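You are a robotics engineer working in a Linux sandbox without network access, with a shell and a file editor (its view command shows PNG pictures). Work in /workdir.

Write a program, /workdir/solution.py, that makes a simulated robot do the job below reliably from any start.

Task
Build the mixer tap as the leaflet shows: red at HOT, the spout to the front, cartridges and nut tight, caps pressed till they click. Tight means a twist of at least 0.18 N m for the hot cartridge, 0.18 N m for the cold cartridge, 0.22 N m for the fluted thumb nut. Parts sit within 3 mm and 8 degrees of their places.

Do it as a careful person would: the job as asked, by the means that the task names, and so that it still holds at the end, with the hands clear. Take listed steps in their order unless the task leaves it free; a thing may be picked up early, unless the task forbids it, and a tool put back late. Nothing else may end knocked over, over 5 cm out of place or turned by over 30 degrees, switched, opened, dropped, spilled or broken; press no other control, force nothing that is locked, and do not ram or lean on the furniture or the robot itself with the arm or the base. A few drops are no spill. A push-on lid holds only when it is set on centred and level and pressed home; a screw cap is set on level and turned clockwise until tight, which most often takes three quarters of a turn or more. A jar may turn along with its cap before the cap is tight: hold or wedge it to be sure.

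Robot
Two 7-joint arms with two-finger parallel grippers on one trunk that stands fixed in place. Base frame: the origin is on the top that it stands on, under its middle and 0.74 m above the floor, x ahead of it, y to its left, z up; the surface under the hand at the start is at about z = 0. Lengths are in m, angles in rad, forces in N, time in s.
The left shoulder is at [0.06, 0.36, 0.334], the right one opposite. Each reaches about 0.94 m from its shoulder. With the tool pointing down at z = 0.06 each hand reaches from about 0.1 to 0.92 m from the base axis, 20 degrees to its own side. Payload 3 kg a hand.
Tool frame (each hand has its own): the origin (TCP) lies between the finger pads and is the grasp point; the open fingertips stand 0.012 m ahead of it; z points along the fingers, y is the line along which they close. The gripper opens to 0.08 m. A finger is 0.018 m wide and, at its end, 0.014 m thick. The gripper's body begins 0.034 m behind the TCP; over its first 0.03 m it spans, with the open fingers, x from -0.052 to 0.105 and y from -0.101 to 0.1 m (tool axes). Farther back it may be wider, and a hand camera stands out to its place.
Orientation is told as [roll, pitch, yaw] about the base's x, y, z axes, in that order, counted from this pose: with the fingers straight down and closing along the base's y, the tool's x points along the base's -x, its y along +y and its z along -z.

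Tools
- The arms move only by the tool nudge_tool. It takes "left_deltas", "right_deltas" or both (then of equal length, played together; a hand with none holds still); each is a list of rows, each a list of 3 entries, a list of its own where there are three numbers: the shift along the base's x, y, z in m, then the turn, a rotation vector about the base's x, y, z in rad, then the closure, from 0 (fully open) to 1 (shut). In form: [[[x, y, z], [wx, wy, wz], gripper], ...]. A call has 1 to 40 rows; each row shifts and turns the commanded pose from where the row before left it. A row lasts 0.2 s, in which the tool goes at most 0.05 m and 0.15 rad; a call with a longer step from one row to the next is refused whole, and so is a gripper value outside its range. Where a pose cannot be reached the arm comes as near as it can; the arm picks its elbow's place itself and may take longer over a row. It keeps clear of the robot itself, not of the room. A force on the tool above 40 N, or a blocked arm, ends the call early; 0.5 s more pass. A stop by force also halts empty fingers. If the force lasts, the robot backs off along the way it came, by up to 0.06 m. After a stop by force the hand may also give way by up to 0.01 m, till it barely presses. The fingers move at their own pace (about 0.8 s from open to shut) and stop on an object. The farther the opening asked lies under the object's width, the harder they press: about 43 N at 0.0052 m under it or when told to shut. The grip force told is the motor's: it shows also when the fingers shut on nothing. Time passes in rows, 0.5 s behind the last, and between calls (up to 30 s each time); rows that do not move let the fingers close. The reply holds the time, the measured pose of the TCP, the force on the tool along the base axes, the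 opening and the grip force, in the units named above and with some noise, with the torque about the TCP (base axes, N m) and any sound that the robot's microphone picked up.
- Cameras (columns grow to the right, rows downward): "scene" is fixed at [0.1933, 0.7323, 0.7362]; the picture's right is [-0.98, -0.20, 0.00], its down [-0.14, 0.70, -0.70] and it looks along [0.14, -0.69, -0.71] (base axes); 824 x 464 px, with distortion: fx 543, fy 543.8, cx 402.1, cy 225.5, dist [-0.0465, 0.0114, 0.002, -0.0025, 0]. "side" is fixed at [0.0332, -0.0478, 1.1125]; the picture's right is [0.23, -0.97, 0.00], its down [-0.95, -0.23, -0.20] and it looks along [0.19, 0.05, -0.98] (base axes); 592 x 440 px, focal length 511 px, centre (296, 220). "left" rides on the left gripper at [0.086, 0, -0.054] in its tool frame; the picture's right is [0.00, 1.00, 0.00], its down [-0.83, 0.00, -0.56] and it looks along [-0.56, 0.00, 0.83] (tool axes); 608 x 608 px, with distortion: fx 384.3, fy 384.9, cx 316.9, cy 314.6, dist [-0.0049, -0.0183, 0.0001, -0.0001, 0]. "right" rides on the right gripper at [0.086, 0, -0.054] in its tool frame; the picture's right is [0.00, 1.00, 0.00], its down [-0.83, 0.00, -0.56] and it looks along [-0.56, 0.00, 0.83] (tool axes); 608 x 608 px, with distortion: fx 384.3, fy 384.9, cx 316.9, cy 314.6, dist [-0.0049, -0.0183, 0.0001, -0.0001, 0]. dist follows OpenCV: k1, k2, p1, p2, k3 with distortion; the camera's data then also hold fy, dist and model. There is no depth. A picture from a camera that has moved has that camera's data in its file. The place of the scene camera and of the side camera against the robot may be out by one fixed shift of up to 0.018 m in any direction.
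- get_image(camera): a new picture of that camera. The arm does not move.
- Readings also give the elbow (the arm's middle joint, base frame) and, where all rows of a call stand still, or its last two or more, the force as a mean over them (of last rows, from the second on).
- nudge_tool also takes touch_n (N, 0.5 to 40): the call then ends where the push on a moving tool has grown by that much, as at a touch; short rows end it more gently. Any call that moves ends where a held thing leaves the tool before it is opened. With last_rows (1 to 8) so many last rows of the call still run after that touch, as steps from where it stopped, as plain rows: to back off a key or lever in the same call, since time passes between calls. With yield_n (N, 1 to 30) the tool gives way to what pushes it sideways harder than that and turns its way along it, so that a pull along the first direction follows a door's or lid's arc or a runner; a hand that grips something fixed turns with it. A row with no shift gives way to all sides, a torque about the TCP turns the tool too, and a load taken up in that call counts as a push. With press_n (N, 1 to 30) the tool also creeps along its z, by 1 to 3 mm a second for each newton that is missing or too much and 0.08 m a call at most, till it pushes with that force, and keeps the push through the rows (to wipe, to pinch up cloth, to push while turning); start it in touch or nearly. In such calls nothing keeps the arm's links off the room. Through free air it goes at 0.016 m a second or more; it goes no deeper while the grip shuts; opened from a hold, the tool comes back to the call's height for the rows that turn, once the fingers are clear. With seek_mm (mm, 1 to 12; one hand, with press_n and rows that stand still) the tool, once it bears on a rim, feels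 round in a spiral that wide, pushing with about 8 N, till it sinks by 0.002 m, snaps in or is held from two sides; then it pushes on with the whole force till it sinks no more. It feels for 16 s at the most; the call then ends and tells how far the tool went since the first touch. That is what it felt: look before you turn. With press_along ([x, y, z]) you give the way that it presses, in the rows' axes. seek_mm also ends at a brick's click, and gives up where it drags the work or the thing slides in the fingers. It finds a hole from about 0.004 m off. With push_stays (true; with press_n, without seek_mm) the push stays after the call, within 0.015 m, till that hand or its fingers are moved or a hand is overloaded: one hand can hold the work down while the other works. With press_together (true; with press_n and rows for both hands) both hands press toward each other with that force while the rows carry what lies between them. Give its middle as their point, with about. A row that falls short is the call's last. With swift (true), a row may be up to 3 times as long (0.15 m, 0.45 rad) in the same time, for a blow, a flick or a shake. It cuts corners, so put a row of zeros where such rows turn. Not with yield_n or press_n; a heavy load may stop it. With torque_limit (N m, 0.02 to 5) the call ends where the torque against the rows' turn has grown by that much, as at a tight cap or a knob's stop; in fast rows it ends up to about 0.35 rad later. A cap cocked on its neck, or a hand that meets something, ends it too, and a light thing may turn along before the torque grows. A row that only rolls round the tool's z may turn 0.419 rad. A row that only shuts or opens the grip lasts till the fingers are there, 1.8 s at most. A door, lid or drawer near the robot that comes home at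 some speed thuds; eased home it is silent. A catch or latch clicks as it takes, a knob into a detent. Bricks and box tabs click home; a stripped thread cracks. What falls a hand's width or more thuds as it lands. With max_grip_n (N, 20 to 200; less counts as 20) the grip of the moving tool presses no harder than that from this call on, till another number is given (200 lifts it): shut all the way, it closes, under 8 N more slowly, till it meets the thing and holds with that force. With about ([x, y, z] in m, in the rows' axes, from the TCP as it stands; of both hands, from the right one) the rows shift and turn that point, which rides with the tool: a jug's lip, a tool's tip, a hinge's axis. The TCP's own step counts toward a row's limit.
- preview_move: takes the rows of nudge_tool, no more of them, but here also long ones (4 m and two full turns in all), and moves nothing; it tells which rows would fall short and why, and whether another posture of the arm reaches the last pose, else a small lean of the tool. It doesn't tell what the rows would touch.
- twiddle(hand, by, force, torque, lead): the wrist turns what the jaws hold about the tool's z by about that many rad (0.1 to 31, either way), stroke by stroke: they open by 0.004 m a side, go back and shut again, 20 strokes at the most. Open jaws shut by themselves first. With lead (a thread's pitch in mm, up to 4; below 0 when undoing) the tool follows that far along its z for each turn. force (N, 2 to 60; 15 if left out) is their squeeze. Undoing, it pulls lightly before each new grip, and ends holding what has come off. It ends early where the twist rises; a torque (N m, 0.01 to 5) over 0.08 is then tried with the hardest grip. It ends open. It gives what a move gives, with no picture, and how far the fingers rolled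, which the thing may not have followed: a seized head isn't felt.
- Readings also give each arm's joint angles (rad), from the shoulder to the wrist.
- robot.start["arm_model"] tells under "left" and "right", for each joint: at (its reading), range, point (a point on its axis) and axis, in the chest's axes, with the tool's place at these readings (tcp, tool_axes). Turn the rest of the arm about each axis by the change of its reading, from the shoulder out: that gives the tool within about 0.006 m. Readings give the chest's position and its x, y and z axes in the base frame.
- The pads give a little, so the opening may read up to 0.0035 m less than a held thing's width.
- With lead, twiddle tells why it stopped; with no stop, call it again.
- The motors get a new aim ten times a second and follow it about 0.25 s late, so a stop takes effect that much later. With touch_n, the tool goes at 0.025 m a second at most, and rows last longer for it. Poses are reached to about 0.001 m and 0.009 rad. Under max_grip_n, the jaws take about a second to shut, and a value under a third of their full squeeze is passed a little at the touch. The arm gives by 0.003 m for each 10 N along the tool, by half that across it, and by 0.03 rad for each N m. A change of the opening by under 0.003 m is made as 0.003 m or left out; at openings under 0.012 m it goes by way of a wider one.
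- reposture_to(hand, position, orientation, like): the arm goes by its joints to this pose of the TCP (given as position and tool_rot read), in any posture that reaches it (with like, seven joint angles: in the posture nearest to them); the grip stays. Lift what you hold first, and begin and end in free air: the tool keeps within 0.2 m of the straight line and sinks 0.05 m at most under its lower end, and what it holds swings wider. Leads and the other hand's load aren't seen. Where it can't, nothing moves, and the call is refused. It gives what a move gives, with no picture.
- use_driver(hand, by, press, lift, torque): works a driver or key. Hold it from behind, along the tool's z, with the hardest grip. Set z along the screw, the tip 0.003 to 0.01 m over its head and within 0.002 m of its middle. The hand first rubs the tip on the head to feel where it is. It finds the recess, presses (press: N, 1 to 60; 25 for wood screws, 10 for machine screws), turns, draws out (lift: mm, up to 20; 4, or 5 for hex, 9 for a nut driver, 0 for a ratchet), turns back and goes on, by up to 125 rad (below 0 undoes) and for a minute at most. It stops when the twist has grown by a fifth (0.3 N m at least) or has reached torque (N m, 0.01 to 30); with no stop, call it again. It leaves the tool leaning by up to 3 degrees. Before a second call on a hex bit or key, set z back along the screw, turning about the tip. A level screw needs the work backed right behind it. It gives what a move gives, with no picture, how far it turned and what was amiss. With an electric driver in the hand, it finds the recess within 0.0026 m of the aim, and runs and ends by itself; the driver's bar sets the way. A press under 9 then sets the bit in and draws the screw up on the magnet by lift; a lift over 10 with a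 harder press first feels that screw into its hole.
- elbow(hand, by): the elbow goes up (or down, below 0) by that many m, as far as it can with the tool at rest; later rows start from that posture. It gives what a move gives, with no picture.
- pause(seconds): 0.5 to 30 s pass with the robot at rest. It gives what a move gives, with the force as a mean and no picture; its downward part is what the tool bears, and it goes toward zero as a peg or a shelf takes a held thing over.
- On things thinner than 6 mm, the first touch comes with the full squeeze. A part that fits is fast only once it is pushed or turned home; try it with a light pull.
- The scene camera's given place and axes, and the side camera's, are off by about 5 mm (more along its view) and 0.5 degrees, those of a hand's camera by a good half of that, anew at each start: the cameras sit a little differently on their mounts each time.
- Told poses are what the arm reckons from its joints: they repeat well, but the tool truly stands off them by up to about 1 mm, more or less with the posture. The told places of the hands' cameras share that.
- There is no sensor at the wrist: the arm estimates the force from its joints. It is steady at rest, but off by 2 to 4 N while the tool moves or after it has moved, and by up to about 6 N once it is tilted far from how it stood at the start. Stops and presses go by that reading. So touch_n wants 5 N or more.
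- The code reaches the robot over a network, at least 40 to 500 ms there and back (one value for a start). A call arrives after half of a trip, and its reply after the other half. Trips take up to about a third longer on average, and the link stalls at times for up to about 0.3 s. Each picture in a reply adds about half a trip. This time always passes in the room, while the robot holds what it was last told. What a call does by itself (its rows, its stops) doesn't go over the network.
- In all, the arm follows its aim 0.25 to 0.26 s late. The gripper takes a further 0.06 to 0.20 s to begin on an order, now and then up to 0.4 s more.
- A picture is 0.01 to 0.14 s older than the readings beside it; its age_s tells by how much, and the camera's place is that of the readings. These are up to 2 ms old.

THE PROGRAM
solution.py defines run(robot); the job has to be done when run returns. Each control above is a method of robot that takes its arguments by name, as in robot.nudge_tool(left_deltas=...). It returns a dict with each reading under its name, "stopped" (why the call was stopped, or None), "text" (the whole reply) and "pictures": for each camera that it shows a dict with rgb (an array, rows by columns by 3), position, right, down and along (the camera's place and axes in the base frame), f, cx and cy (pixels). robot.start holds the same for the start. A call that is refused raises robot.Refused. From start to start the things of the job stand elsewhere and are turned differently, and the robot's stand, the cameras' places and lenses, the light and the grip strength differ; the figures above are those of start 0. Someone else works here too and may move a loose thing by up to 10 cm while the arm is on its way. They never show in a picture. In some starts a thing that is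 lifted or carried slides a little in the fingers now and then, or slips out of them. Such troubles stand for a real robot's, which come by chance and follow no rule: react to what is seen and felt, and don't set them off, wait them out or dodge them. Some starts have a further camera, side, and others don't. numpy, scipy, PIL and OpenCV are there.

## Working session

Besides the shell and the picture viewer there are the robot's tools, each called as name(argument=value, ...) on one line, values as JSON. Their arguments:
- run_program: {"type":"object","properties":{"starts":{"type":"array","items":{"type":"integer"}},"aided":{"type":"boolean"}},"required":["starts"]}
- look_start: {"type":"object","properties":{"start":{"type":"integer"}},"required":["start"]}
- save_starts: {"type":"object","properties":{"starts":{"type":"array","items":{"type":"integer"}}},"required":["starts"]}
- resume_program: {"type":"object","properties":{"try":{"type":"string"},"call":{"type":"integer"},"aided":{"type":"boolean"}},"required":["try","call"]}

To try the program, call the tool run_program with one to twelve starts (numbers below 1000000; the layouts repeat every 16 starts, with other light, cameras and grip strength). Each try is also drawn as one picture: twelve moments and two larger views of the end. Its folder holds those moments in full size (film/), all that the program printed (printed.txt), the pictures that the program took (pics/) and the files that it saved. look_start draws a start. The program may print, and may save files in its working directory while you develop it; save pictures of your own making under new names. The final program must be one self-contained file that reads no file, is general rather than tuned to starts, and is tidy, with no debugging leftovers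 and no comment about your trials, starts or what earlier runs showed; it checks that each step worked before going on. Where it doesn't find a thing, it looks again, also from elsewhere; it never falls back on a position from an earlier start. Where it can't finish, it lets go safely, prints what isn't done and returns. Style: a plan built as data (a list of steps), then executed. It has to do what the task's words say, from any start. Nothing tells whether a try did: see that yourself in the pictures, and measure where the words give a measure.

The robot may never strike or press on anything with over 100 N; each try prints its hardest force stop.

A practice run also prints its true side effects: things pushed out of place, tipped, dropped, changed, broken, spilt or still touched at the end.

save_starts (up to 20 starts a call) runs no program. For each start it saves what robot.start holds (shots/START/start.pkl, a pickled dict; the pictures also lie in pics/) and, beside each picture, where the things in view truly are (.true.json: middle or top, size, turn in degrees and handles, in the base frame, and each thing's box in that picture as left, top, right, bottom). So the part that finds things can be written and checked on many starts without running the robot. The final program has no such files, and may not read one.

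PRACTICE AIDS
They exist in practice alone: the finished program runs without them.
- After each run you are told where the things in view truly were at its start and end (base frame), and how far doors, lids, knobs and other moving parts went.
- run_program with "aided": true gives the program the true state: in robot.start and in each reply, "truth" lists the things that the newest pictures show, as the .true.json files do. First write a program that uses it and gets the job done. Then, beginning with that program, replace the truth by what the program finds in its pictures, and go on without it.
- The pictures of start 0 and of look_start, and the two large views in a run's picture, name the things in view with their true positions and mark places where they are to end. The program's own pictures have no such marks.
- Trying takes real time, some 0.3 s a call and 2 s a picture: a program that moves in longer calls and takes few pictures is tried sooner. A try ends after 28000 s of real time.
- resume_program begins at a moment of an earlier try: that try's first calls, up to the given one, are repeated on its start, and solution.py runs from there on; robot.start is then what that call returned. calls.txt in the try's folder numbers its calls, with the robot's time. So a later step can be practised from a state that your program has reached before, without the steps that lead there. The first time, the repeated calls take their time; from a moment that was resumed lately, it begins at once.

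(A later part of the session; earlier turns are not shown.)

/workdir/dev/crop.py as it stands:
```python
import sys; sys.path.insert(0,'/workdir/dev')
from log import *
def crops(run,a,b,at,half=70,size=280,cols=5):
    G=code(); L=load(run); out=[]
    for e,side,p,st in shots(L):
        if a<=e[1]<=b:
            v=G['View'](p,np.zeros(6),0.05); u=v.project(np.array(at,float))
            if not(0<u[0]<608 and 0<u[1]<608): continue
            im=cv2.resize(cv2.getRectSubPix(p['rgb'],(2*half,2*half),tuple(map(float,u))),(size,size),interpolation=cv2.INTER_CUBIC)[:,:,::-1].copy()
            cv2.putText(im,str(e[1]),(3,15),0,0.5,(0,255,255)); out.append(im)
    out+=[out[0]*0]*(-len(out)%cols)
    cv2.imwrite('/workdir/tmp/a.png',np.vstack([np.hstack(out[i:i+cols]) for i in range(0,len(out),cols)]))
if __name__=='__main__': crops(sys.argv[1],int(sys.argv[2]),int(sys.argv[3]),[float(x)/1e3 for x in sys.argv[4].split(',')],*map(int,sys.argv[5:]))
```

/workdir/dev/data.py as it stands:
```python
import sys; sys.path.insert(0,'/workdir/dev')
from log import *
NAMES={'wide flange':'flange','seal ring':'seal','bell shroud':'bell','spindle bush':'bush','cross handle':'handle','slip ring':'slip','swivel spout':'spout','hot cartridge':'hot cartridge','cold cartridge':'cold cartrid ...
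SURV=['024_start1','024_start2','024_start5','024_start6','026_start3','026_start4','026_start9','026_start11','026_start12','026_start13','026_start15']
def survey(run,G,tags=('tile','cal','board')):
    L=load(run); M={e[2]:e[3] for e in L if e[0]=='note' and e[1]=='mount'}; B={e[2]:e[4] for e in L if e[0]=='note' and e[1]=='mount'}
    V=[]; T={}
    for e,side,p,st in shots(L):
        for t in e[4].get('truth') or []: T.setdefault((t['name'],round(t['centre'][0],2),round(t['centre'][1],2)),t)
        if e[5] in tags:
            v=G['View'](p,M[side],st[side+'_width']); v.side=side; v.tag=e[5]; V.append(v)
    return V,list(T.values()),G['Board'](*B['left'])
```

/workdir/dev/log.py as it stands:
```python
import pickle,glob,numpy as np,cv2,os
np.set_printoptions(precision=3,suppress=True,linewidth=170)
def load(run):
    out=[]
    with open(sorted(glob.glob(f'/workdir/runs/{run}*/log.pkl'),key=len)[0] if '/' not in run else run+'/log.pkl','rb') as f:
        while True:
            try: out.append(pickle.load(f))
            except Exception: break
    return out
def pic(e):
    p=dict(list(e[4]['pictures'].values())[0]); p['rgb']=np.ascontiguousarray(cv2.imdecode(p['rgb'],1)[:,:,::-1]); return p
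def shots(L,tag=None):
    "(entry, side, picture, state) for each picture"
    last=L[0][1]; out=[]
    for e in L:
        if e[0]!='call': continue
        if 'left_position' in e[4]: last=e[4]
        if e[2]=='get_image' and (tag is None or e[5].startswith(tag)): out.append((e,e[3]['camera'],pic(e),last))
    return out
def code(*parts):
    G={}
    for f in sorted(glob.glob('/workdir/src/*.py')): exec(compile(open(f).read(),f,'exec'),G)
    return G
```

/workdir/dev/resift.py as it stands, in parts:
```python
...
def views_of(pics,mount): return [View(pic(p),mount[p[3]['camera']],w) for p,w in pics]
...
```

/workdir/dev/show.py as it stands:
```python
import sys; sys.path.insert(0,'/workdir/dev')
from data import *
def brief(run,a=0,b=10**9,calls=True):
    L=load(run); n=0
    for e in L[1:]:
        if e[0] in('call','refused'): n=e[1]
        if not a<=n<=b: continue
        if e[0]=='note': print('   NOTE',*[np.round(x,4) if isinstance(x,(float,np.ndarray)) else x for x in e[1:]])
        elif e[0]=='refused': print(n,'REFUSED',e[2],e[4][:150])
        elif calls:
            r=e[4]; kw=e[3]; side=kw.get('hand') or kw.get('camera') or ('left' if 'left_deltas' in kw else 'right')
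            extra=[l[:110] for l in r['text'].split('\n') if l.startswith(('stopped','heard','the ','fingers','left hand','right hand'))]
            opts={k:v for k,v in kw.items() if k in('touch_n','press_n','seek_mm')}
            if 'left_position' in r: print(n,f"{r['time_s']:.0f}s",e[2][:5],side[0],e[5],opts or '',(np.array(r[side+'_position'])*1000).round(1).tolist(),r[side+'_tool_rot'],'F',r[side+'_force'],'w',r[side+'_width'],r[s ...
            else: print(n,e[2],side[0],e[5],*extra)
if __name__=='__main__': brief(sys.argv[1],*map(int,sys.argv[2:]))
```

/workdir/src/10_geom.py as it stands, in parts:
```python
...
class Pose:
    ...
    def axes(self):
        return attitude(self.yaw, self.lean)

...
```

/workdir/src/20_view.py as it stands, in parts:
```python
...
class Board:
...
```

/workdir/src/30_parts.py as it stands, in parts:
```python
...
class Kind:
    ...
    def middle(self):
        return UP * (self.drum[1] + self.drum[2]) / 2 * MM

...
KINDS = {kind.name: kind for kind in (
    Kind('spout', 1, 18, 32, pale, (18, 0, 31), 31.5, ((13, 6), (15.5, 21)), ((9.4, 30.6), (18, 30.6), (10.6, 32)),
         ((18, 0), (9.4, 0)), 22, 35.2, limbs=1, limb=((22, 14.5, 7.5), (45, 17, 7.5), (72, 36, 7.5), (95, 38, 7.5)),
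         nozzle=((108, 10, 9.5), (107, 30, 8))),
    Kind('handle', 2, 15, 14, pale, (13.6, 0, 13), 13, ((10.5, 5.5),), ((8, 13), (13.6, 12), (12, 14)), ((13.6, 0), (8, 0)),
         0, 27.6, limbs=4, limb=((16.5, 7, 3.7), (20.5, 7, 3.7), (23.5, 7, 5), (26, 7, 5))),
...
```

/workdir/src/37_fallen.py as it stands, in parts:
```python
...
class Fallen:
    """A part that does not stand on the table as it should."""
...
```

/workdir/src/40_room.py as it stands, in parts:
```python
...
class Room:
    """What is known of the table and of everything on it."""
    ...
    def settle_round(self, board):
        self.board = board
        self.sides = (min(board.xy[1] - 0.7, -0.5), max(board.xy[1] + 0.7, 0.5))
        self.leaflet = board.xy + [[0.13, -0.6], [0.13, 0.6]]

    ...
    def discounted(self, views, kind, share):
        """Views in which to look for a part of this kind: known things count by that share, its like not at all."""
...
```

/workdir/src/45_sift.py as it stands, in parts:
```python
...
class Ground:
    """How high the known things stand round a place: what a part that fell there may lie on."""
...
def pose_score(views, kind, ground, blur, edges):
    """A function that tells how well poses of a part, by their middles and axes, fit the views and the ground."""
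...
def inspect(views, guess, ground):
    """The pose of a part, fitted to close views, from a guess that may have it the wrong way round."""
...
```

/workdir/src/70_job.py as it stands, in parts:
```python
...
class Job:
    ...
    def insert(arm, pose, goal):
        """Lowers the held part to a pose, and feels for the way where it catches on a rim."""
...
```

```bash
cd /workdir; for s in 11 12 14 1; do echo == $s; python dev/notes.py 035_start$s | cut -c1-130 | grep -v "^[0-9]* in \(flange\|seal\|bell\)" | awk '/drop|TROUBLE|FORCE/{f=1} f' | head -75; done
```

```text
== 11
169 drop cold cartridge 14 21
170 TROUBLE the cold cartridge slipped out of the right hand
183 sift cold cartridge 0.90>0.97 [325, -289, 19] t99 | true [323, -290, 13] t90
183 plan cold cartridge right [308, -289, 21] yaw -0.0 lean 0.35 ASIDE
191 TROUBLE the jaws did not close on the cold cartridge as they should
205 sift cold cartridge 0.72>0.77 [325, -290, 17] t101 | true [323, -290, 12] t94
229 sift cold cartridge 0.43>0.77 [326, -290, 18] t99 | true [323, -290, 12] t94
235 sift cold cartridge 0.31>0.37 [330, -204, 24] t69 | true [323, -290, 12] t94
259 sift cold cartridge 0.44>0.77 [326, -290, 18] t98 | true [323, -290, 12] t94
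259 plan cold cartridge left [328, -290, 29] yaw 6.3 lean -0.2 ASIDE
268 TROUBLE the jaws did not close on the cold cartridge as they should
283 sift cold cartridge 0.67>0.74 [328, -293, 19] t97 | true [326, -293, 12] t94
307 sift cold cartridge 0.35>0.75 [329, -293, 17] t97 | true [326, -293, 12] t94
313 sift cold cartridge 0.25>0.37 [330, -202, 25] t69 | true [326, -293, 12] t94
337 sift cold cartridge 0.41>0.74 [328, -293, 17] t96 | true [326, -293, 12] t94
337 plan cold cartridge left [330, -293, 27] yaw 6.3 lean 0.0 ASIDE
347 TROUBLE the cold cartridge slipped out of the left hand
361 sift cold cartridge 0.66>0.77 [329, -295, 18] t99 | true [326, -295, 13] t90
385 sift cold cartridge 0.40>0.78 [329, -295, 18] t98 | true [326, -295, 13] t90
409 sift cold cartridge 0.41>0.77 [329, -295, 19] t99 | true [326, -295, 13] t90
409 plan cold cartridge left [330, -295, 27] yaw 6.3 lean 0.0 ASIDE
417 FORCE tile l passed its limit at 40 N (the readings
418 TROUBLE the jaws did not close on the cold cartridge as they should
433 sift cold cartridge 0.63>0.75 [330, -298, 19] t98 | true [327, -298, 13] t90
457 sift cold cartridge 0.33>0.75 [330, -298, 21] t98 | true [327, -298, 13] t90
463 sift cold cartridge 0.25>0.39 [330, -203, 23] t68 | true [327, -298, 13] t90
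487 sift cold cartridge 0.39>0.76 [330, -298, 18] t98 | true [327, -298, 13] t90
487 plan cold cartridge left [329, -298, 24] yaw 6.3 lean -0.35 ASIDE
499 in cold cartridge 1.9/0.0
515 sift cold cartridge 0.94>0.99 [597, 222, 26] t0 | true [597, 223, 28] t0
515 plan cold cartridge left [597, 222, 26] yaw -2.3 lean 0 
527 in cold cartridge 45.9/45.0
548 plan bell left [533, 43, 41] yaw -2.6 lean 0 
558 drop bell 10 18
559 TROUBLE the bell slipped out of the left hand
573 sift bell 0.64>0.73 [472, -16, 21] t90 | true [473, -16, 21] t90
579 sift bell 0.49>0.52 [449, -16, 20] t98 | true [473, -16, 21] t90
585 sift bell 0.49>0.47 [373, -177, 45] t104 | true [204, -167, 22] t0
609 sift bell 0.36>0.35 [411, -52, 47] t94 | true [473, -16, 21] t90
615 sift bell 0.30>0.60 [469, -17, 25] t75 | true [473, -16, 21] t90
622 sift bell 0.28>0.41 [342, 71, 33] t110 | true [473, -16, 21] t90
645 sift bell 0.49>0.74 [472, -15, 21] t90 | true [473, -16, 21] t90
651 sift bell 0.42>0.40 [410, -76, 45] t93 | true [473, -16, 21] t90
651 plan bell right [471, -15, 23] yaw 3.2 lean -0.35 ASIDE
679 sift bell 0.82>0.77 [448, 80, 20] t0 | true [448, 80, 22] t0
685 sift bell 0.63>0.47 [338, 60, 43] t73 | true [448, 80, 22] t0
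702 plan bell right [450, 79, 41] yaw -2.6 lean 0 
707 pre bell [450, 79, 0] [447, 80, 0] face 0.96 | true [448, 80, 22] t0
719 plan bell left [203, -167, 41] yaw -4.5 lean 0 
721 TROUBLE the left arm finds no clear way
721 plan bell left [203, -167, 41] yaw -1.6 lean 0 
730 drop bell 13 16
731 TROUBLE the bell slipped out of the left hand
745 sift bell 0.51>0.41 [366, -172, 49] t74 | true [370, -51, 56] t0
753 sift bell 0.50>0.76 [162, -136, 19] t88 | true [158, -137, 21] t90
759 sift bell 0.42>0.48 [582, -340, 25] t94 | true [370, -51, 56] t0
764 felt bell True 0.0323
791 sift bell 0.37>0.44 [569, -196, 28] t48 | true [370, -51, 56] t0
797 sift bell 0.35>0.78 [159, -135, 20] t86 | true [158, -137, 21] t90
803 sift bell 0.33>0.44 [571, -160, 35] t47 | true [370, -51, 56] t0
827 sift bell 0.32>0.79 [160, -135, 22] t86 | true [158, -137, 21] t90
828 plan bell left [157, -134, 22] yaw 5.9 lean 0.2 ASIDE
855 sift bell 1.00>0.94 [188, -140, 20] t0 | true [187, -140, 22] t0
855 plan bell left [188, -140, 41] yaw -4.8 lean 0 
866 TROUBLE the bell slipped out of the left hand
880 sift bell 0.88>1.01 [228, -151, 20] t0 | true [227, -152, 22] t0
880 plan bell left [228, -151, 41] yaw -1.9 lean 0 
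886 pre bell [228, -151, 0] [222, -156, 0] face -0.01 | true [277, -213, 22] t0
886 TROUBLE the bell is not where it was
893 plan bell left [276, -211, 41] yaw -0.8 lean 0 
909 plan bush left [267, 75, 14] yaw -3.4 lean 0 
922 in bush 76.5/77.0
927 plan bush right [193, -439, 16] yaw -0.5 lean 0.95 
941 in bush 77.4/77.0
946 plan handle left [141, 160, 20] yaw -1.1 lean 0.65 
== 12
155 drop cold cartridge 17 20
156 TROUBLE the cold cartridge slipped out of the left hand
169 sift cold cartridge 0.83>0.86 [299, 132, 12] t89 | true [297, 130, 13] t90
169 plan cold cartridge left [309, 138, 13] yaw 0.5 lean 0.0 ASIDE
179 in cold cartridge 0.2/0.0
196 sift cold cartridge 0.99>0.86 [419, -45, 13] t93 | true [418, -47, 12] t93
196 plan cold cartridge right [424, -41, 17] yaw 0.8 lean -0.45 ASIDE
206 in cold cartridge 5.2/3.5
222 sift cold cartridge 0.92>0.97 [421, -37, 26] t0 | true [422, -37, 28] t0
222 plan cold cartridge right [421, -37, 26] yaw -2.7 lean 0 
233 in cold cartridge 45.5/45.0
254 plan bell left [479, 616, 43] yaw -2.6 lean 0.2 
260 pre bell [479, 616, 0] [479, 619, 0] face 0.95 | true [479, 618, 22] t0
265 drop bell 14 28
266 TROUBLE the bell slipped out of the left hand
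280 sift bell 1.01>0.96 [356, 472, 26] t23 | true [355, 471, 28] t24
280 plan bell left [356, 472, 28] yaw 0.8 lean 0.2 ASIDE
306 sift bell 0.93>0.75 [481, 591, 20] t0 | true [480, 590, 22] t0
323 plan bell left [480, 592, 43] yaw -2.6 lean 0.2 
343 plan bell left [303, 11, 41] yaw 0.0 lean 0 
360 plan bush left [480, 425, 15] yaw -2.9 lean 0.2 
368 high bush
374 in bush 76.6/77.0
379 plan bush right [417, 106, 14] yaw -4.5 lean 0 
385 pre bush [417, 106, 0] [407, 117, 0] face -0.11 | true [442, 51, 6] t0
385 TROUBLE the bush is not where it was
392 plan bush left [445, 41, 14] yaw -3.4 lean 0 
402 drop bush 11 21
403 TROUBLE the bush slipped out of the left hand
416 sift bush 1.26>1.24 [459, 169, 6] t0 | true [458, 169, 6] t0
416 plan bush left [459, 169, 14] yaw -2.9 lean 0 
427 in bush 77.1/77.0
432 plan handle left [377, 494, 14] yaw -4.2 lean 0 
442 TROUBLE the handle slipped out of the left hand
455 sift handle 1.06>1.06 [404, 463, 7] t0 | true [404, 462, 7] t0
455 plan handle left [404, 463, 14] yaw -2.7 lean 0 
467 in handle 80.4/85.0
483 plan handle right [225, -86, 14] yaw -2.4 lean 0 
493 drop handle 20 29
494 TROUBLE the handle slipped out of the right hand
508 sift handle 0.96>0.94 [382, 105, 8] t14 | true [382, 105, 7] t0
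508 plan handle right [382, 105, 14] yaw 1.6 lean 0.0 ASIDE
519 in handle 2.8/1.8
535 sift handle 1.09>1.09 [420, -9, 7] t0 | true [420, -9, 7] t0
535 plan handle right [420, -9, 14] yaw -6.4 lean 0 
547 in handle 85.4/85.0
564 plan red cap left [309, 553, 15] yaw -5.5 lean 0.2 
577 in red cap 92.7/93.0
595 plan blue cap right [300, -74, 14] yaw -2.9 lean 0 
605 drop blue cap 15 22
606 TROUBLE the blue cap slipped out of the right hand
620 sift blue cap 1.24>1.21 [326, 53, 5] t180 | true [370, 348, 98] t0
620 plan blue cap right [327, 53, 16] yaw -2.7 lean -0.45 ASIDE
633 in blue cap 6.0/1.8
649 sift blue cap 1.05>1.11 [364, -5, 11] t94 | true [370, 348, 98] t0
649 plan blue cap right [362, -8, 16] yaw 0.9 lean -0.35 ASIDE
660 in blue cap 6.4/3.5
661 TROUBLE the blue cap did not go onto its place
665 in blue cap 7.0/3.5
666 TROUBLE the blue cap did not go onto its place
670 in blue cap 6.5/3.5
671 TROUBLE the blue cap did not go onto its place
675 in blue cap 7.4/3.5
676 TROUBLE the blue cap did not go onto its place
680 in blue cap 6.7/3.5
681 TROUBLE the blue cap did not go onto its place
685 in blue cap 6.3/3.5
686 TROUBLE the blue cap did not go onto its place
690 in blue cap 6.9/3.5
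691 TROUBLE the blue cap did not go onto its place
== 14
122 FORCE insert hot cartridge ol passed its limit at 40 N (the reading
123 in hot cartridge 46.0/45.0
144 plan cold cartridge right [264, -345, 35] yaw -0.3 lean 0.65 
149 pre cold cartridge [264, -345, 6] [268, -345, 6] face 0.63 | true [269, -347, 34] t0
155 in cold cartridge 45.7/45.0
177 plan bell left [483, -220, 41] yaw -2.4 lean 0 
187 drop bell 13 22
188 TROUBLE the bell slipped out of the left hand
202 sift bell 0.76>0.97 [446, -66, 25] t115 | true [448, -65, 25] t116
202 plan bell right [449, -65, 27] yaw 3.3 lean -0.55 ASIDE
230 sift bell 0.98>0.79 [131, 29, 20] t0 | true [130, 29, 22] t0
247 plan bell left [132, 31, 41] yaw -2.9 lean 0 
264 plan bell left [127, -139, 44] yaw 0.0 lean 0.5 
280 plan bush left [140, -205, 17] yaw -6.0 lean 0.65 
285 pre bush [140, -205, 0] [142, -195, 0] face -0.11 | true [76, -193, 6] t0
285 TROUBLE the bush is not where it was
292 plan bush right [352, 273, 14] yaw -4.5 lean 0 
305 in bush 76.8/77.0
310 plan bush right [78, -190, 16] yaw -5.5 lean 0.95 
320 drop bush 10 22
321 TROUBLE the bush slipped out of the right hand
334 sift bush 1.21>1.35 [201, -172, 6] t0 | true [202, -172, 6] t180
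334 plan bush left [201, -172, 14] yaw -2.7 lean 0 
347 in bush 76.8/77.0
352 plan handle left [504, -75, 14] yaw -5.9 lean 0 
357 pre handle [504, -75, 0] [508, -75, 0] face 0.96 | true [507, -76, 7] t0
364 in handle 85.5/85.0
381 plan handle right [382, -375, 14] yaw -3.6 lean 0 
392 drop handle 12 22
393 TROUBLE the handle slipped out of the right hand
406 sift handle 1.03>1.04 [446, -250, 12] t26 | true [383, -376, 7] t0
406 plan handle right [448, -252, 16] yaw 2.4 lean -0.45 ASIDE
415 FORCE carry handle ol passed its limit at 42 N (the reading
415 TROUBLE the right arm was stopped on its way
418 in handle 2.3/1.8
434 sift handle 1.05>1.03 [600, -428, 7] t0 | true [383, -376, 7] t0
435 plan handle right [600, -428, 14] yaw -6.7 lean 0 
443 high handle
450 in handle 85.1/85.0
469 plan red cap right [483, 134, 14] yaw -6.0 lean 0 
479 drop red cap 12 19
480 TROUBLE the red cap slipped out of the right hand
493 sift red cap 0.53>0.50 [331, -65, 20] t74 | true [552, 704, -616] t91
499 sift red cap 0.52>0.32 [332, -132, 20] t87 | true [552, 704, -616] t91
505 sift red cap 0.52>0.51 [415, -12, 24] t117 | true [552, 704, -616] t91
529 sift red cap 0.37>0.51 [415, -11, 24] t118 | true [552, 704, -616] t91
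535 sift red cap 0.33>0.69 [270, -280, 23] t96 | true [552, 704, -616] t91
541 sift red cap 0.32>0.52 [325, -253, 22] t83 | true [552, 704, -616] t91
565 sift red cap 0.36>0.69 [270, -280, 23] t83 | true [552, 704, -616] t91
571 sift red cap 0.34>0.43 [322, -176, 21] t87 | true [552, 704, -616] t91
577 sift red cap 0.30>0.60 [233, -289, 27] t95 | true [552, 704, -616] t91
577 plan red cap left [279, -278, 29] yaw 0.3 lean 0.35 ASIDE
585 TROUBLE the jaws did not close on the red cap as they should
600 sift red cap 0.61>0.53 [324, -241, 21] t97 | true [552, 704, -616] t91
606 sift red cap 0.59>0.66 [304, -401, 23] t87 | true [552, 704, -616] t91
612 sift red cap 0.57>0.58 [234, -290, 28] t102 | true [552, 704, -616] t91
636 sift red cap 0.36>0.50 [415, -11, 25] t116 | true [552, 704, -616] t91
642 sift red cap 0.33>0.53 [325, -253, 21] t83 | true [552, 704, -616] t91
648 sift red cap 0.32>0.52 [331, -65, 21] t70 | true [552, 704, -616] t91
672 sift red cap 0.34>0.34 [334, -180, 21] t104 | true [552, 704, -616] t91
678 sift red cap 0.27>0.54 [234, -290, 24] t91 | true [552, 704, -616] t91
684 sift red cap 0.27>0.53 [325, -253, 21] t100 | true [552, 704, -616] t91
684 plan red cap right [310, -401, 30] yaw 3.2 lean -0.45 ASIDE
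692 TROUBLE the jaws did not close on the red cap as they should
706 sift red cap 0.51>0.54 [324, -241, 20] t88 | true [552, 704, -616] t91
712 sift red cap 0.50>0.54 [299, -387, 24] t95 | true [552, 704, -616] t91
718 sift red cap 0.44>0.46 [258, -383, 25] t96 | true [552, 704, -616] t91
742 sift red cap 0.39>0.50 [415, -12, 23] t116 | true [552, 704, -616] t91
748 sift red cap 0.31>0.51 [331, -65, 21] t69 | true [552, 704, -616] t91
754 sift red cap 0.30>0.33 [407, -260, 21] t93 | true [552, 704, -616] t91
778 sift red cap 0.34>0.35 [334, -179, 22] t74 | true [552, 704, -616] t91
784 sift red cap 0.32>0.58 [278, -310, 23] t96 | true [552, 704, -616] t91
790 sift red cap 0.29>0.34 [332, -136, 27] t73 | true [552, 704, -616] t91
790 plan red cap left [281, -309, 30] yaw 0.2 lean 0.0 ASIDE
800 TROUBLE the jaws did not close on the red cap as they should
== 1
217 drop bush 5 31
218 TROUBLE the bush slipped out of the right hand
231 sift bush 1.31>1.32 [476, -79, 6] t0 | true [477, -79, 6] t0
231 plan bush right [476, -79, 14] yaw 0.4 lean 0 
243 in bush 76.8/77.0
248 plan bush left [387, 532, 14] yaw -4.2 lean 0 
261 in bush 77.0/77.0
266 plan handle left [474, 321, 14] yaw -2.6 lean 0 
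271 pre handle [474, 321, 0] [466, 318, 0] face -0.08 | true [513, 372, 7] t0
271 TROUBLE the handle is not where it was
277 plan handle left [294, -140, 14] yaw -3.5 lean 0 
286 drop handle 5 38
287 TROUBLE the handle slipped out of the left hand
301 sift handle 1.07>1.06 [299, -148, 7] t0 | true [299, -147, 7] t0
301 plan handle right [299, -148, 14] yaw -5.7 lean 0 
313 in handle 80.5/85.0
328 plan handle left [521, 381, 14] yaw -1.0 lean 0 
334 pre handle [521, 381, 0] [521, 384, 0] face 0.96 | true [521, 384, 7] t0
339 drop handle 19 37
340 TROUBLE the handle slipped out of the left hand
353 sift handle 1.09>1.04 [456, 132, 7] t0 | true [456, 133, 7] t0
353 plan handle left [456, 132, 14] yaw 0.7 lean 0 
365 in handle 85.2/85.0
382 plan red cap left [283, 409, 17] yaw -6.0 lean 0.5 
392 drop red cap 16 34
393 TROUBLE the red cap slipped out of the left hand
406 sift red cap 1.27>1.27 [435, 264, 5] t0 | true [435, 264, 6] t0
406 plan red cap left [435, 264, 14] yaw -1.6 lean 0 
418 in red cap 92.6/93.0
435 plan blue cap left [402, -173, 14] yaw -1.0 lean 0 
440 pre blue cap [402, -173, 0] [405, -173, 0] face 0.96 | true [320, 148, 98] t0
445 drop blue cap 1 16
446 TROUBLE the blue cap slipped out of the left hand
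460 sift blue cap 1.25>1.25 [392, -174, 5] t0 | true [320, 148, 98] t0
460 plan blue cap right [392, -174, 14] yaw -6.1 lean 0 
472 in blue cap 92.7/93.0
489 plan slip ring left [208, 342, 38] yaw -0.3 lean 0.95 
501 in slip ring 59.8/60.9
506 plan spout left [156, 123, 37] yaw -0.6 lean 0.5 
520 in spout 65.6/45.0
521 TROUBLE the spout did not go onto its place
524 in spout 0.7/0.0
532 plan spout left [152, 64, 36] yaw -2.2 lean 0.2 
543 in spout 45.2/45.0
548 plan slip ring right [91, -202, 39] yaw 1.3 lean 0.8 
560 in slip ring 77.5/77.0
567 plan nut left [208, -129, 17] yaw -3.7 lean 0 
578 drop nut 14 21
579 TROUBLE the nut slipped out of the left hand
593 sift nut 0.92>0.90 [160, 32, 8] t0 
593 plan nut left [160, 32, 17] yaw -3.3 lean 0 
604 in nut 89.7/88.9
```

```bash
cd /workdir; python dev/show.py 035_start11 184 191 | cut -c1-220;  python dev/show.py 035_start11 262 268 | cut -c1-220; python dev/show.py 035_start11 412 418 | cut -c1-220; python dev/crop.py 035_start11 170 205 323,-290,13 70; python dev/show.py 035_start1 495 543 | cut -c1-200 | grep -v "repos\|get_im\|preview"
```

```text
184 384s nudge r tile  [334.3, -316.3, 143.9] [0.0, 0.499, -1.241] F [-0.5, 0.5, 0.3] w 0.0575 0.0
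185 385s repos r tile  [308.2, -288.9, 159.9] [0.0, 0.346, -0.01] F [-1.9, -0.7, -0.9] w 0.0575 0.1
186 preview_move r tile
187 389s nudge r tile {'touch_n': 8} [308.5, -288.9, 75.9] [0.002, 0.349, -0.016] F [-1.2, 0.3, 1.6] w 0.0575 0.0
188 390s nudge r tile  [308.2, -289.2, 79.9] [0.002, 0.349, -0.014] F [-1.2, -0.1, 0.0] w 0.0575 0.0
189 394s nudge r tile {'touch_n': 6} [308.7, -289.1, 20.3] [0.002, 0.349, -0.016] F [-1.7, -0.4, 1.4] w 0.0575 0.1
190 395s nudge r tile  [308.5, -289.2, 20.1] [0.002, 0.349, -0.016] F [-1.7, -0.4, 1.4] w 0.0073 24.0
191 396s nudge r tile  [308.4, -289.2, 19.8] [0.002, 0.351, -0.016] F [-1.7, -0.4, 1.4] w 0.0576 0.0
   NOTE trouble set the cold cartridge on the cold seat the jaws did not close on the cold cartridge as they should
   NOTE step set the cold cartridge on the cold seat
262 525s repos l tile  [366.3, -280.0, 159.8] [0.004, -0.202, -0.019] F [0.1, -0.2, -0.4] w 0.0338 0.0
263 preview_move l tile
264 529s nudge l tile {'touch_n': 8} [328.2, -289.8, 84.1] [0.004, -0.201, -0.021] F [-0.1, -1.7, -0.7] w 0.0338 0.1
265 530s nudge l tile  [328.2, -289.5, 83.3] [0.004, -0.201, -0.021] F [0.8, -1.1, -0.4] w 0.0338 0.0
266 533s nudge l tile {'touch_n': 6} [328.3, -289.7, 28.7] [0.002, -0.201, -0.021] F [0.5, -0.3, 0.0] w 0.0338 0.0
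267 534s nudge l tile  [329.2, -291.6, 37.6] [-0.004, -0.202, -0.019] F [1.9, 2.6, 14.9] w 0.0 18.9
268 537s nudge l tile  [328.8, -291.6, 38.1] [-0.004, -0.202, -0.019] F [0.7, -0.5, -0.9] w 0.034 0.0
   NOTE trouble set the cold cartridge on the cold seat the jaws did not close on the cold cartridge as they should
   NOTE step set the cold cartridge on the cold seat
412 803s repos l tile  [330.3, -294.4, 160.1] [0.003, 0.002, -0.016] F [0.4, -0.6, -0.5] w 0.034 0.1
413 preview_move l tile
414 807s nudge l tile {'touch_n': 8} [330.6, -294.6, 82.6] [0.002, 0.002, -0.016] F [0.4, -1.0, -0.9] w 0.034 0.0
415 808s nudge l tile  [330.5, -294.5, 82.6] [0.002, 0.003, -0.016] F [0.4, -1.1, -1.0] w 0.034 0.2
416 811s nudge l tile {'touch_n': 6} [330.4, -294.3, 26.9] [0.002, 0.003, -0.016] F [0.6, -0.7, -0.1] w 0.034 0.0
417 812s nudge l tile  [332.9, -296.8, 37.8] [-0.007, -0.006, -0.014] F [1.3, -0.4, -0.5] w 0.0 18.4 stopped in row 1 (left hand): the force on the tool passed its limit at 40 N (the readings are from after the 
418 813s nudge l tile  [332.9, -296.8, 37.7] [-0.007, -0.006, -0.014] F [0.0, -0.4, -0.9] w 0.034 0.0
   NOTE trouble set the cold cartridge on the cold seat the jaws did not close on the cold cartridge as they should
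   NOTE step set the cold cartridge on the cold seat
   NOTE pre slip ring [0.204 0.343 0.024] 1.7802 [0.206 0.343 0.024] 1.7802 0.607 0.96
496 1112s nudge l pre slip ring  [211.1, 341.7, 68.1] [0.002, 0.953, -0.314] F [0.7, -0.3, 2.5] w 0.0541 0.1
497 1115s nudge l pre slip ring {'touch_n': 6} [210.7, 342.2, 38.1] [0.002, 0.951, -0.314] F [1.0, -0.8, 3.7] w 0.0541 0.0
498 1116s nudge l pre slip ring  [210.7, 342.2, 38.2] [0.002, 0.951, -0.314] F [1.2, -0.7, 3.9] w 0.033 30.2
500 1122s nudge l carry slip ring  [323.6, 70.0, 113.3] [-0.002, 0.953, -0.002] F [0.4, -0.1, 3.3] w 0.033 30.2
501 1127s nudge l insert slip ring {'touch_n': 6} [324.5, 70.4, 74.0] [0.0, 0.953, -0.002] F [1.1, -0.8, 3.0] w 0.033 29.7
   NOTE in slip ring 0.0598 0.0609
502 1128s nudge l insert slip ring  [324.4, 70.4, 74.0] [0.0, 0.953, -0.002] F [1.1, -0.8, 3.1] w 0.0419 0.2
503 1130s nudge l insert slip ring  [324.0, 70.3, 122.0] [0.0, 0.951, -0.002] F [-0.2, -0.6, 3.0] w 0.0419 0.0
505 1131s nudge l done slip ring  [323.7, 70.4, 129.0] [0.0, 0.953, 0.0] F [2.1, -0.8, 2.4] w 0.0419 0.2
506 1132s nudge l done slip ring  [323.8, 70.6, 158.5] [0.0, 0.951, 0.0] F [-0.5, 0.3, 4.2] w 0.0419 0.1
   NOTE done slip ring [0.319 0.07  0.04 ] 2.0944
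   NOTE step set the spout on the middle seat
   NOTE plan spout left {'at': array([0.156, 0.123, 0.037]), 'yaw': np.float64(-0.6121894646502808), 'lean': 0.5} 0.056 0.1955 False
507 1134s nudge l done slip ring  [324.1, 70.3, 158.6] [0.0, 0.953, -0.002] F [-0.8, 0.0, 4.0] w 0.056 0.1
510 1140s nudge l done slip ring {'touch_n': 8} [156.1, 122.7, 91.9] [-0.004, 0.501, -0.616] F [1.4, 0.1, 2.2] w 0.056 0.1
   NOTE pre spout [0.156 0.123 0.   ] 1.744 [0.155 0.12  0.   ] 1.6053 0.3729 0.6832
512 1141s nudge l pre spout  [154.6, 120.3, 67.0] [-0.004, 0.504, -0.758] F [-0.1, 0.3, 0.6] w 0.056 0.0
513 1144s nudge l pre spout {'touch_n': 6} [154.5, 120.6, 36.2] [-0.003, 0.503, -0.754] F [-0.5, 0.2, 1.2] w 0.056 0.1
514 1145s nudge l pre spout  [154.5, 120.6, 36.2] [-0.003, 0.503, -0.754] F [-0.3, 0.2, 1.6] w 0.0352 29.7
516 1150s nudge l carry spout  [319.3, 70.3, 135.2] [0.004, 0.499, 0.874] F [-0.6, -0.8, 0.7] w 0.0346 30.4
517 1152s nudge l insert spout {'touch_n': 6} [319.2, 69.7, 119.4] [0.004, 0.499, 0.873] F [-0.5, -0.6, 0.9] w 0.0346 30.4 stopped in row 10 (left hand): the force on the tool changed by as much as wa
518 1154s nudge l insert spout {'touch_n': 9} [319.4, 69.6, 119.3] [0.004, 0.499, 0.873] F [-0.9, -0.5, 0.7] w 0.0346 30.3 stopped in row 4 (left hand): the force on the tool changed by as much as was
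519 1158s nudge l insert spout {'press_n': 10, 'seek_mm': 4} [318.5, 68.6, 102.0] [-0.005, 0.523, 0.869] F [2.6, -0.1, -3.4] w 0.0346 30.0 the left tool went since the first touch: [-0.0006, -0.0013, 
520 1160s nudge l insert spout {'touch_n': 9} [318.6, 68.6, 101.8] [-0.004, 0.525, 0.869] F [0.3, 0.2, 1.2] w 0.0346 30.2 stopped in row 4 (left hand): the force on the tool changed by as much as was 
   NOTE in spout 0.0656 0.045
521 1162s nudge l insert spout {'touch_n': 8} [318.1, 68.5, 106.7] [-0.005, 0.52, 0.867] F [0.1, -0.4, -0.1] w 0.0346 29.8
   NOTE trouble set the spout on the middle seat the spout did not go onto its place
   NOTE step set the spout on the middle seat
523 1167s nudge l carry spout  [149.6, 64.6, 43.1] [-0.002, 0.501, -0.607] F [0.1, 0.2, 2.2] w 0.0346 30.2
524 1168s nudge l insert spout {'touch_n': 6} [150.2, 64.0, 36.9] [-0.002, 0.501, -0.606] F [0.5, -0.2, 3.6] w 0.0346 30.0
   NOTE in spout 0.0007 0.0
525 1170s nudge l insert spout  [149.7, 64.4, 35.7] [-0.005, 0.494, -0.607] F [0.9, 0.1, 1.3] w 0.0445 0.1
526 1171s nudge l insert spout  [149.7, 64.8, 76.0] [-0.005, 0.492, -0.607] F [0.2, 0.1, 0.8] w 0.0445 0.1
527 1172s nudge l insert spout  [149.7, 64.7, 91.3] [-0.005, 0.492, -0.607] F [-0.1, 0.2, 3.4] w 0.0445 0.0
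528 1173s nudge l insert spout  [149.6, 64.0, 159.8] [-0.005, 0.49, -0.607] F [-0.3, 0.2, 1.4] w 0.0445 0.1
   NOTE plan spout left {'at': array([0.152, 0.064, 0.036]), 'yaw': np.float64(-2.160310948449262), 'lean': 0.2} 0.056 0.5215 False
533 1179s nudge l tile  [162.9, 104.4, 206.7] [0.0, 0.201, -1.876] F [1.0, -0.2, 0.4] w 0.0557 0.2
536 1184s nudge l tile {'touch_n': 8} [151.5, 64.1, 90.8] [0.0, 0.199, -2.157] F [0.4, -0.9, 1.7] w 0.0557 0.0
   NOTE pre spout [0.151 0.064 0.   ] 1.7667 [0.151 0.064 0.   ] 1.7348 0.5024 0.96
538 1186s nudge l pre spout  [150.3, 64.0, 65.3] [-0.002, 0.202, -2.19] F [0.1, -0.4, 1.1] w 0.0557 0.0
539 1188s nudge l pre spout {'touch_n': 6} [150.8, 64.1, 34.8] [-0.002, 0.202, -2.189] F [0.5, 0.6, 2.1] w 0.0557 0.0
540 1190s nudge l pre spout  [150.7, 64.1, 34.8] [-0.002, 0.199, -2.188] F [1.0, 0.9, 1.8] w 0.0346 30.0
542 1194s nudge l carry spout  [319.1, 69.6, 133.4] [0.003, 0.197, -0.7] F [1.0, 0.8, -1.2] w 0.0346 29.9
543 1200s nudge l insert spout {'touch_n': 6} [319.3, 69.8, 80.0] [0.003, 0.197, -0.7] F [0.0, -0.9, 2.0] w 0.0346 30.1 stopped in row 28 (left hand): the force on the tool changed by as much as was a
   NOTE in spout 0.0452 0.045
```

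View /workdir/tmp/a.png

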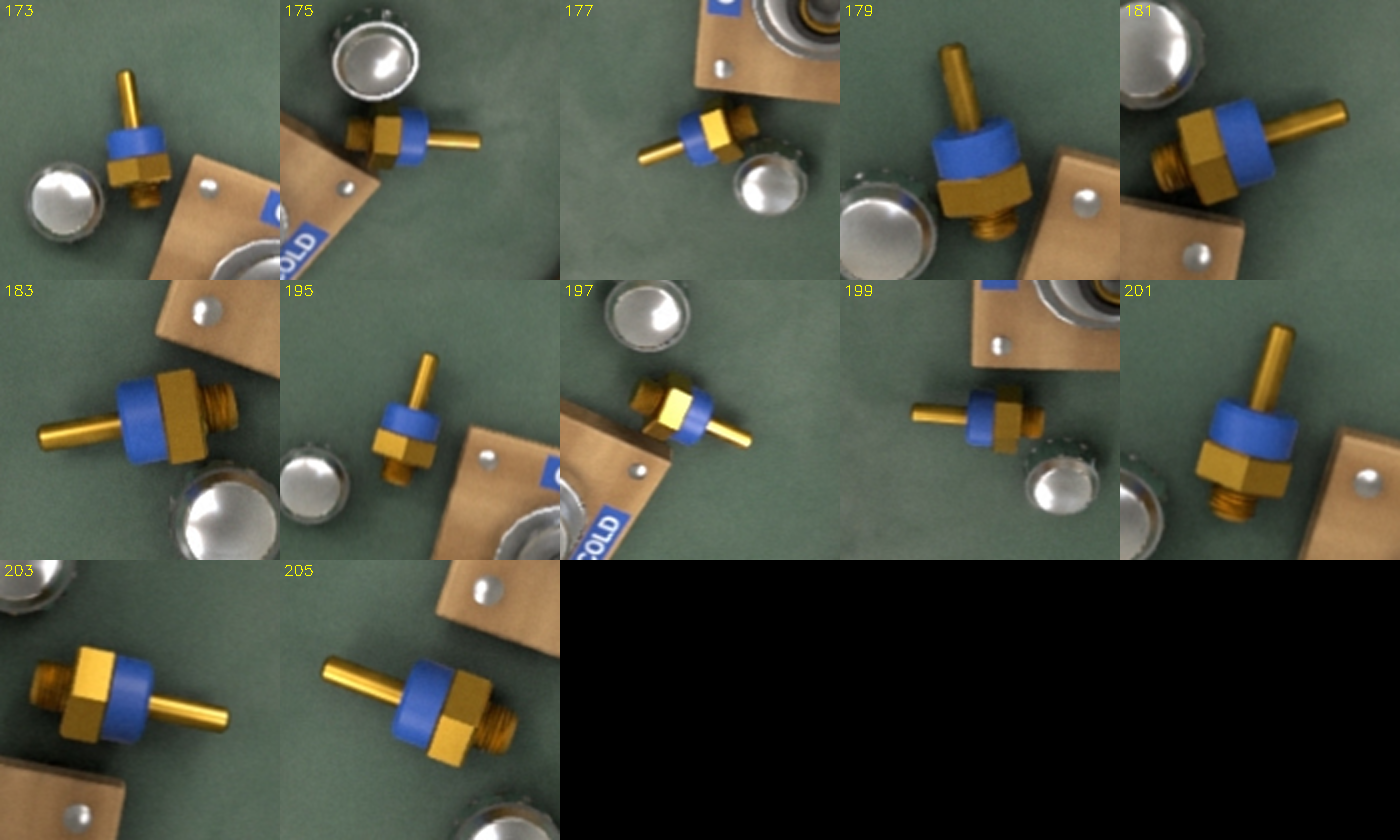

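```bash
cd /workdir; cat > dev/re1.py <<'E'
import sys; sys.path.insert(0,'/workdir/dev')
from resift import *
def state(run,upto):
    L=load(run); mount={}; pics=[]; st=L[0][1]; n=0
    sh=[np.array(st['arm_model'][s]['point'][1])+st['chest position'] for s in('left','right')]
    for e in L[1:]:
        if e[0]=='call':
            n=e[1]
            if n>upto: break
            if 'left_position' in e[4]: st=e[4]
            if e[2]=='get_image': pics=pics[-2:]+[(e,st[e[3]['camera']+'_width'])]
        if e[0]=='note' and e[1]=='mount': mount[e[2]]=e[3]; B=e[4]
        if e[0]=='note' and e[1]=='sift': last=e
    room=Room((-1,1),None); room.settle_round(Board(*B)); room.leaflet=room.leaflet+[0.3,0]; room.shoulders=sh
    return room,views_of(pics,mount),last,pics[-1][0][4].get('truth')
if __name__=='__main__':
  for n in sys.argv[2:]:
    room,V,e,T=state(sys.argv[1],int(n)); kind=KINDS[e[2]]
    g=Fallen(kind,e[7],e[8]); ground=Ground(room,e[5],0.1)
    p=inspect(room.discounted(V,kind,0.9),g,ground); s=pose_score(V,kind,ground,0.6,True)
    print(n,e[5]*1e3,e[6],s(g.middle[None],g.axes[None]),'->',p.middle*1e3,np.degrees(p.tilt),s(p.middle[None],p.axes[None]))
E
OMP_NUM_THREADS=1 python dev/re1.py 035_start11 183 205 283; python dev/notes.py 035_start11 946 | cut -c1-130 | tail -62
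```

```text
183 [ 325.272 -289.012   19.084] 98.64244 [0.992] -> [ 325.598 -288.809   17.943] 100.402565 [0.998]
205 [ 325.479 -289.804   17.134] 100.5861 [0.969] -> [ 325.581 -289.75    17.38 ] 100.819664 [0.97]
283 [ 328.068 -293.178   18.629] 97.14653 [0.97] -> [ 328.035 -293.135   18.679] 97.22112 [0.973]
995 plan handle right [348, 25, 18] yaw 1.5 lean 0.5 ASIDE
1006 in handle 3.6/3.5
1024 sift handle 1.08>1.04 [181, 110, 7] t0 | true [181, 110, 7] t180
1024 plan handle left [181, 110, 20] yaw -6.9 lean 0.5 
1036 in handle 85.2/85.0
1053 plan handle right [498, -341, 14] yaw -4.3 lean 0 
1064 drop handle 9 18
1065 TROUBLE the handle slipped out of the right hand
1078 sift handle 1.03>0.97 [454, -313, 7] t0 | true [500, -341, 7] t0
1078 plan handle right [454, -313, 14] yaw -4.2 lean 0 
1090 in handle 85.1/85.0
1107 plan red cap right [498, 159, 14] yaw -0.5 lean 0 
1112 pre red cap [498, 159, 0] [502, 158, 0] face 0.89 | true [500, 159, 6] t0
1117 drop red cap 6 25
1118 TROUBLE the red cap slipped out of the right hand
1132 sift red cap 1.27>1.26 [487, 90, 5] t0 | true [487, 90, 6] t0
1132 plan red cap left [487, 90, 14] yaw -1.1 lean 0 
1144 in red cap 92.3/93.0
1159 plan blue cap right [315, -446, 16] yaw -0.3 lean 0.35 
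1170 drop blue cap 14 33
1171 TROUBLE the blue cap slipped out of the right hand
1184 sift blue cap 1.25>1.25 [312, -447, 5] t0 | true [370, -52, 99] t0
1184 plan blue cap right [312, -447, 16] yaw -0.3 lean 0.35 
1194 TROUBLE the blue cap slipped out of the right hand
1207 sift blue cap 1.23>1.10 [491, -259, 5] t180 | true [370, -52, 99] t0
1207 plan blue cap left [492, -259, 16] yaw 4.2 lean -0.45 ASIDE
1220 in blue cap 5.7/1.8
1236 sift blue cap 1.11>1.11 [486, 200, 10] t92 | true [370, -52, 99] t0
1236 plan blue cap left [482, 201, 16] yaw 6.1 lean -0.35 ASIDE
1246 in blue cap 3.8/3.5
1262 sift blue cap 1.25>1.24 [482, 199, 5] t0 | true [370, -52, 99] t0
1262 plan blue cap left [482, 199, 14] yaw -1.3 lean 0 
1274 in blue cap 92.5/93.0
1291 plan slip ring left [331, 63, 36] yaw -3.5 lean 0 
1296 pre slip ring [331, 63, 24] [332, 67, 24] face 0.96 
1301 drop slip ring 13 22
1302 TROUBLE the slip ring slipped out of the left hand
1316 sift slip ring 1.37>1.23 [296, -71, 2] t0 
1316 plan slip ring right [198, -355, 38] yaw 0.2 lean 0.95 
1321 pre slip ring [193, -356, 24] [197, -356, 24] face 0.96 
1330 in slip ring 70.7/71.3
1335 plan spout right [189, -20, 34] yaw -4.7 lean 0 
1345 drop spout 2 22
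1346 TROUBLE the spout slipped out of the right hand
1359 sift spout 1.04>0.94 [201, -31, 16] t0 | true [231, -72, 23] t0
1359 plan spout right [201, -31, 34] yaw -4.9 lean 0 
1371 in spout 45.7/45.0
1376 plan slip ring right [292, -69, 16] yaw -3.6 lean 0.95 
1386 drop slip ring 17 25
1387 TROUBLE the slip ring slipped out of the right hand
1400 sift slip ring 0.55>0.56 [370, -131, 79] t0 
1406 sift slip ring 0.52>0.62 [363, -324, 15] t32 
1412 felt slip ring True 0.0743
1438 sift slip ring 0.45>0.63 [363, -325, 17] t22 
1445 sift slip ring 0.33>0.57 [371, -130, 79] t7 
1462 TROUBLE no hand can get at the slip ring
1462 TROUBLE no hand can get at the slip ring
1462 TROUBLE no hand can get at the slip ring
1462 TROUBLE no hand can get at the slip ring
1462 TROUBLE no hand can get at the slip ring
1462 TROUBLE no hand can get at the slip ring
1462 TROUBLE no hand can get at the slip ring
```

```bash
cd /workdir; python dev/notes.py 035_start11 946 1024 | cut -c1-130; OMP_NUM_THREADS=1 python dev/resift.py handle 031 035; cat dev/evalfall.py; python dev/crop.py 035_start11 1012 1030 181,110,7 70
```

```text
946 plan handle left [141, 160, 20] yaw -1.1 lean 0.65 
957 drop handle 23 27
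958 TROUBLE the handle slipped out of the left hand
973 sift handle 1.06>0.97 [338, 26, 14] t32 | true [338, 25, 14] t149
973 plan handle left [338, 26, 17] yaw -1.6 lean 0.0 ASIDE
982 TROUBLE the handle slipped out of the left hand
995 sift handle 0.97>1.00 [348, 26, 12] t29 | true [348, 25, 13] t152
995 plan handle right [348, 25, 18] yaw 1.5 lean 0.5 ASIDE
1006 in handle 3.6/3.5
1024 sift handle 1.08>1.04 [181, 110, 7] t0 | true [181, 110, 7] t180
1024 plan handle left [181, 110, 20] yaw -6.9 lean 0.5 
5_start1/301 handle t0 was 0: 1.06 0.99 margin +0.07
5_start1/353 handle t0 was 0: 1.03 0.96 margin +0.08
5_start11/1024 handle t180 was 0: 1.04 0.99 margin -0.05
5_start12/455 handle t0 was 0: 1.06 0.99 margin +0.07
5_start12/508 handle t0 was 14: 1.09 1.03 margin +0.06
5_start12/535 handle t0 was 0: 1.09 1.01 margin +0.08
5_start7/519 handle t0 was 0: 1.05 0.98 margin +0.07
5_start7/573 handle t0 was 0: 1.05 0.97 margin +0.07
import sys,time; sys.path.insert(0,'/workdir/dev')
from cases import *
from multiprocessing import Pool
cv2.setNumThreads(1)
G=code(); C=pickle.load(open('/workdir/tmp/cases.pkl','rb'))
def mid(p):
    h=p.foot+p.kind.hull()@p.axes.T
    return (h.min(0)+h.max(0))/2
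def one(i):
    f=C[i]; kind=G['KINDS'][f['kind']]; t=f['truth']; t0=time.time()
    room=room_of(G,f); ground=G['Ground'](room,f['foot'],0.22)
    V=views(G,f,'close'); W=views(G,f,'wide')
    found=G['locate'](room.discounted(W[:1]+V[1:] if len(V)==3 else W,kind,0.5),kind,ground); t1=time.time()
    lim=25 if kind.limbs==1 else 12
    s=f"{i:3d} {f['run'][9:]:>2} {f['kind']:14} z{t['foot_top_z'][0]*1e3:3.0f} t{t['tilt']:3d} |"; best=None; D=room.discounted(V,kind,0.9); D2=room.discounted(V,kind,0.5); out=[]
    for p in found[:3]:
        q=G['inspect'](D,p,ground); e=np.linalg.norm(mid(q)-t['centre'])*1e3
        u=0; q.score=G['pose_score'](D2,kind,ground,0.6,True)(np.float32(q.middle)[None],q.axes[None])[0]
        if e<lim and best is None:
            best=q; dt=np.degrees(q.tilt)-t['tilt']
            if not kind.under: dt=min(dt,180-np.degrees(q.tilt)-t['tilt'],key=abs)
            s+=f" [{p.score:.2f}>{u:.2f}/{q.score:.2f} e{e:4.1f} dt{dt:3.0f}{' BAD' if abs(dt)>10 else ''}]"
        elif e>=lim: s+=f" {p.score:.2f}>{u:.2f}/{q.score:.2f}"; out.append(q.score)
    if best is None: s+=' MISS'
    elif best.score<max(out+[0]): s+=' BEATEN'
    return s, [(p.foot,p.axes,p.score) for p in found], best and (best.foot,best.axes,best.score)
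if __name__=='__main__':
    a=sys.argv[1] if len(sys.argv)>1 else ''
    I=[int(x) for x in a.split(',')] if a[:1].isdigit() else [i for i,f in enumerate(C) if f['truth'] and any(k in f['kind'] for k in a.split(','))]
    if len(sys.argv)>2: I=[i for i in I if C[i]['truth']['tilt'] not in(0,180) or C[i]['truth']['foot_top_z'][0]>0.002 or i%4==0]
    I.sort(key=lambda i:C[i]['kind'].split()[-1]); R={}
    with Pool(2) as P:
        for i,(s,found,best) in zip(I,P.imap(one,I)): print(s,flush=True); R[i]=found,best
    pickle.dump(R,open('/workdir/tmp/evalfall.pkl','wb'))
```

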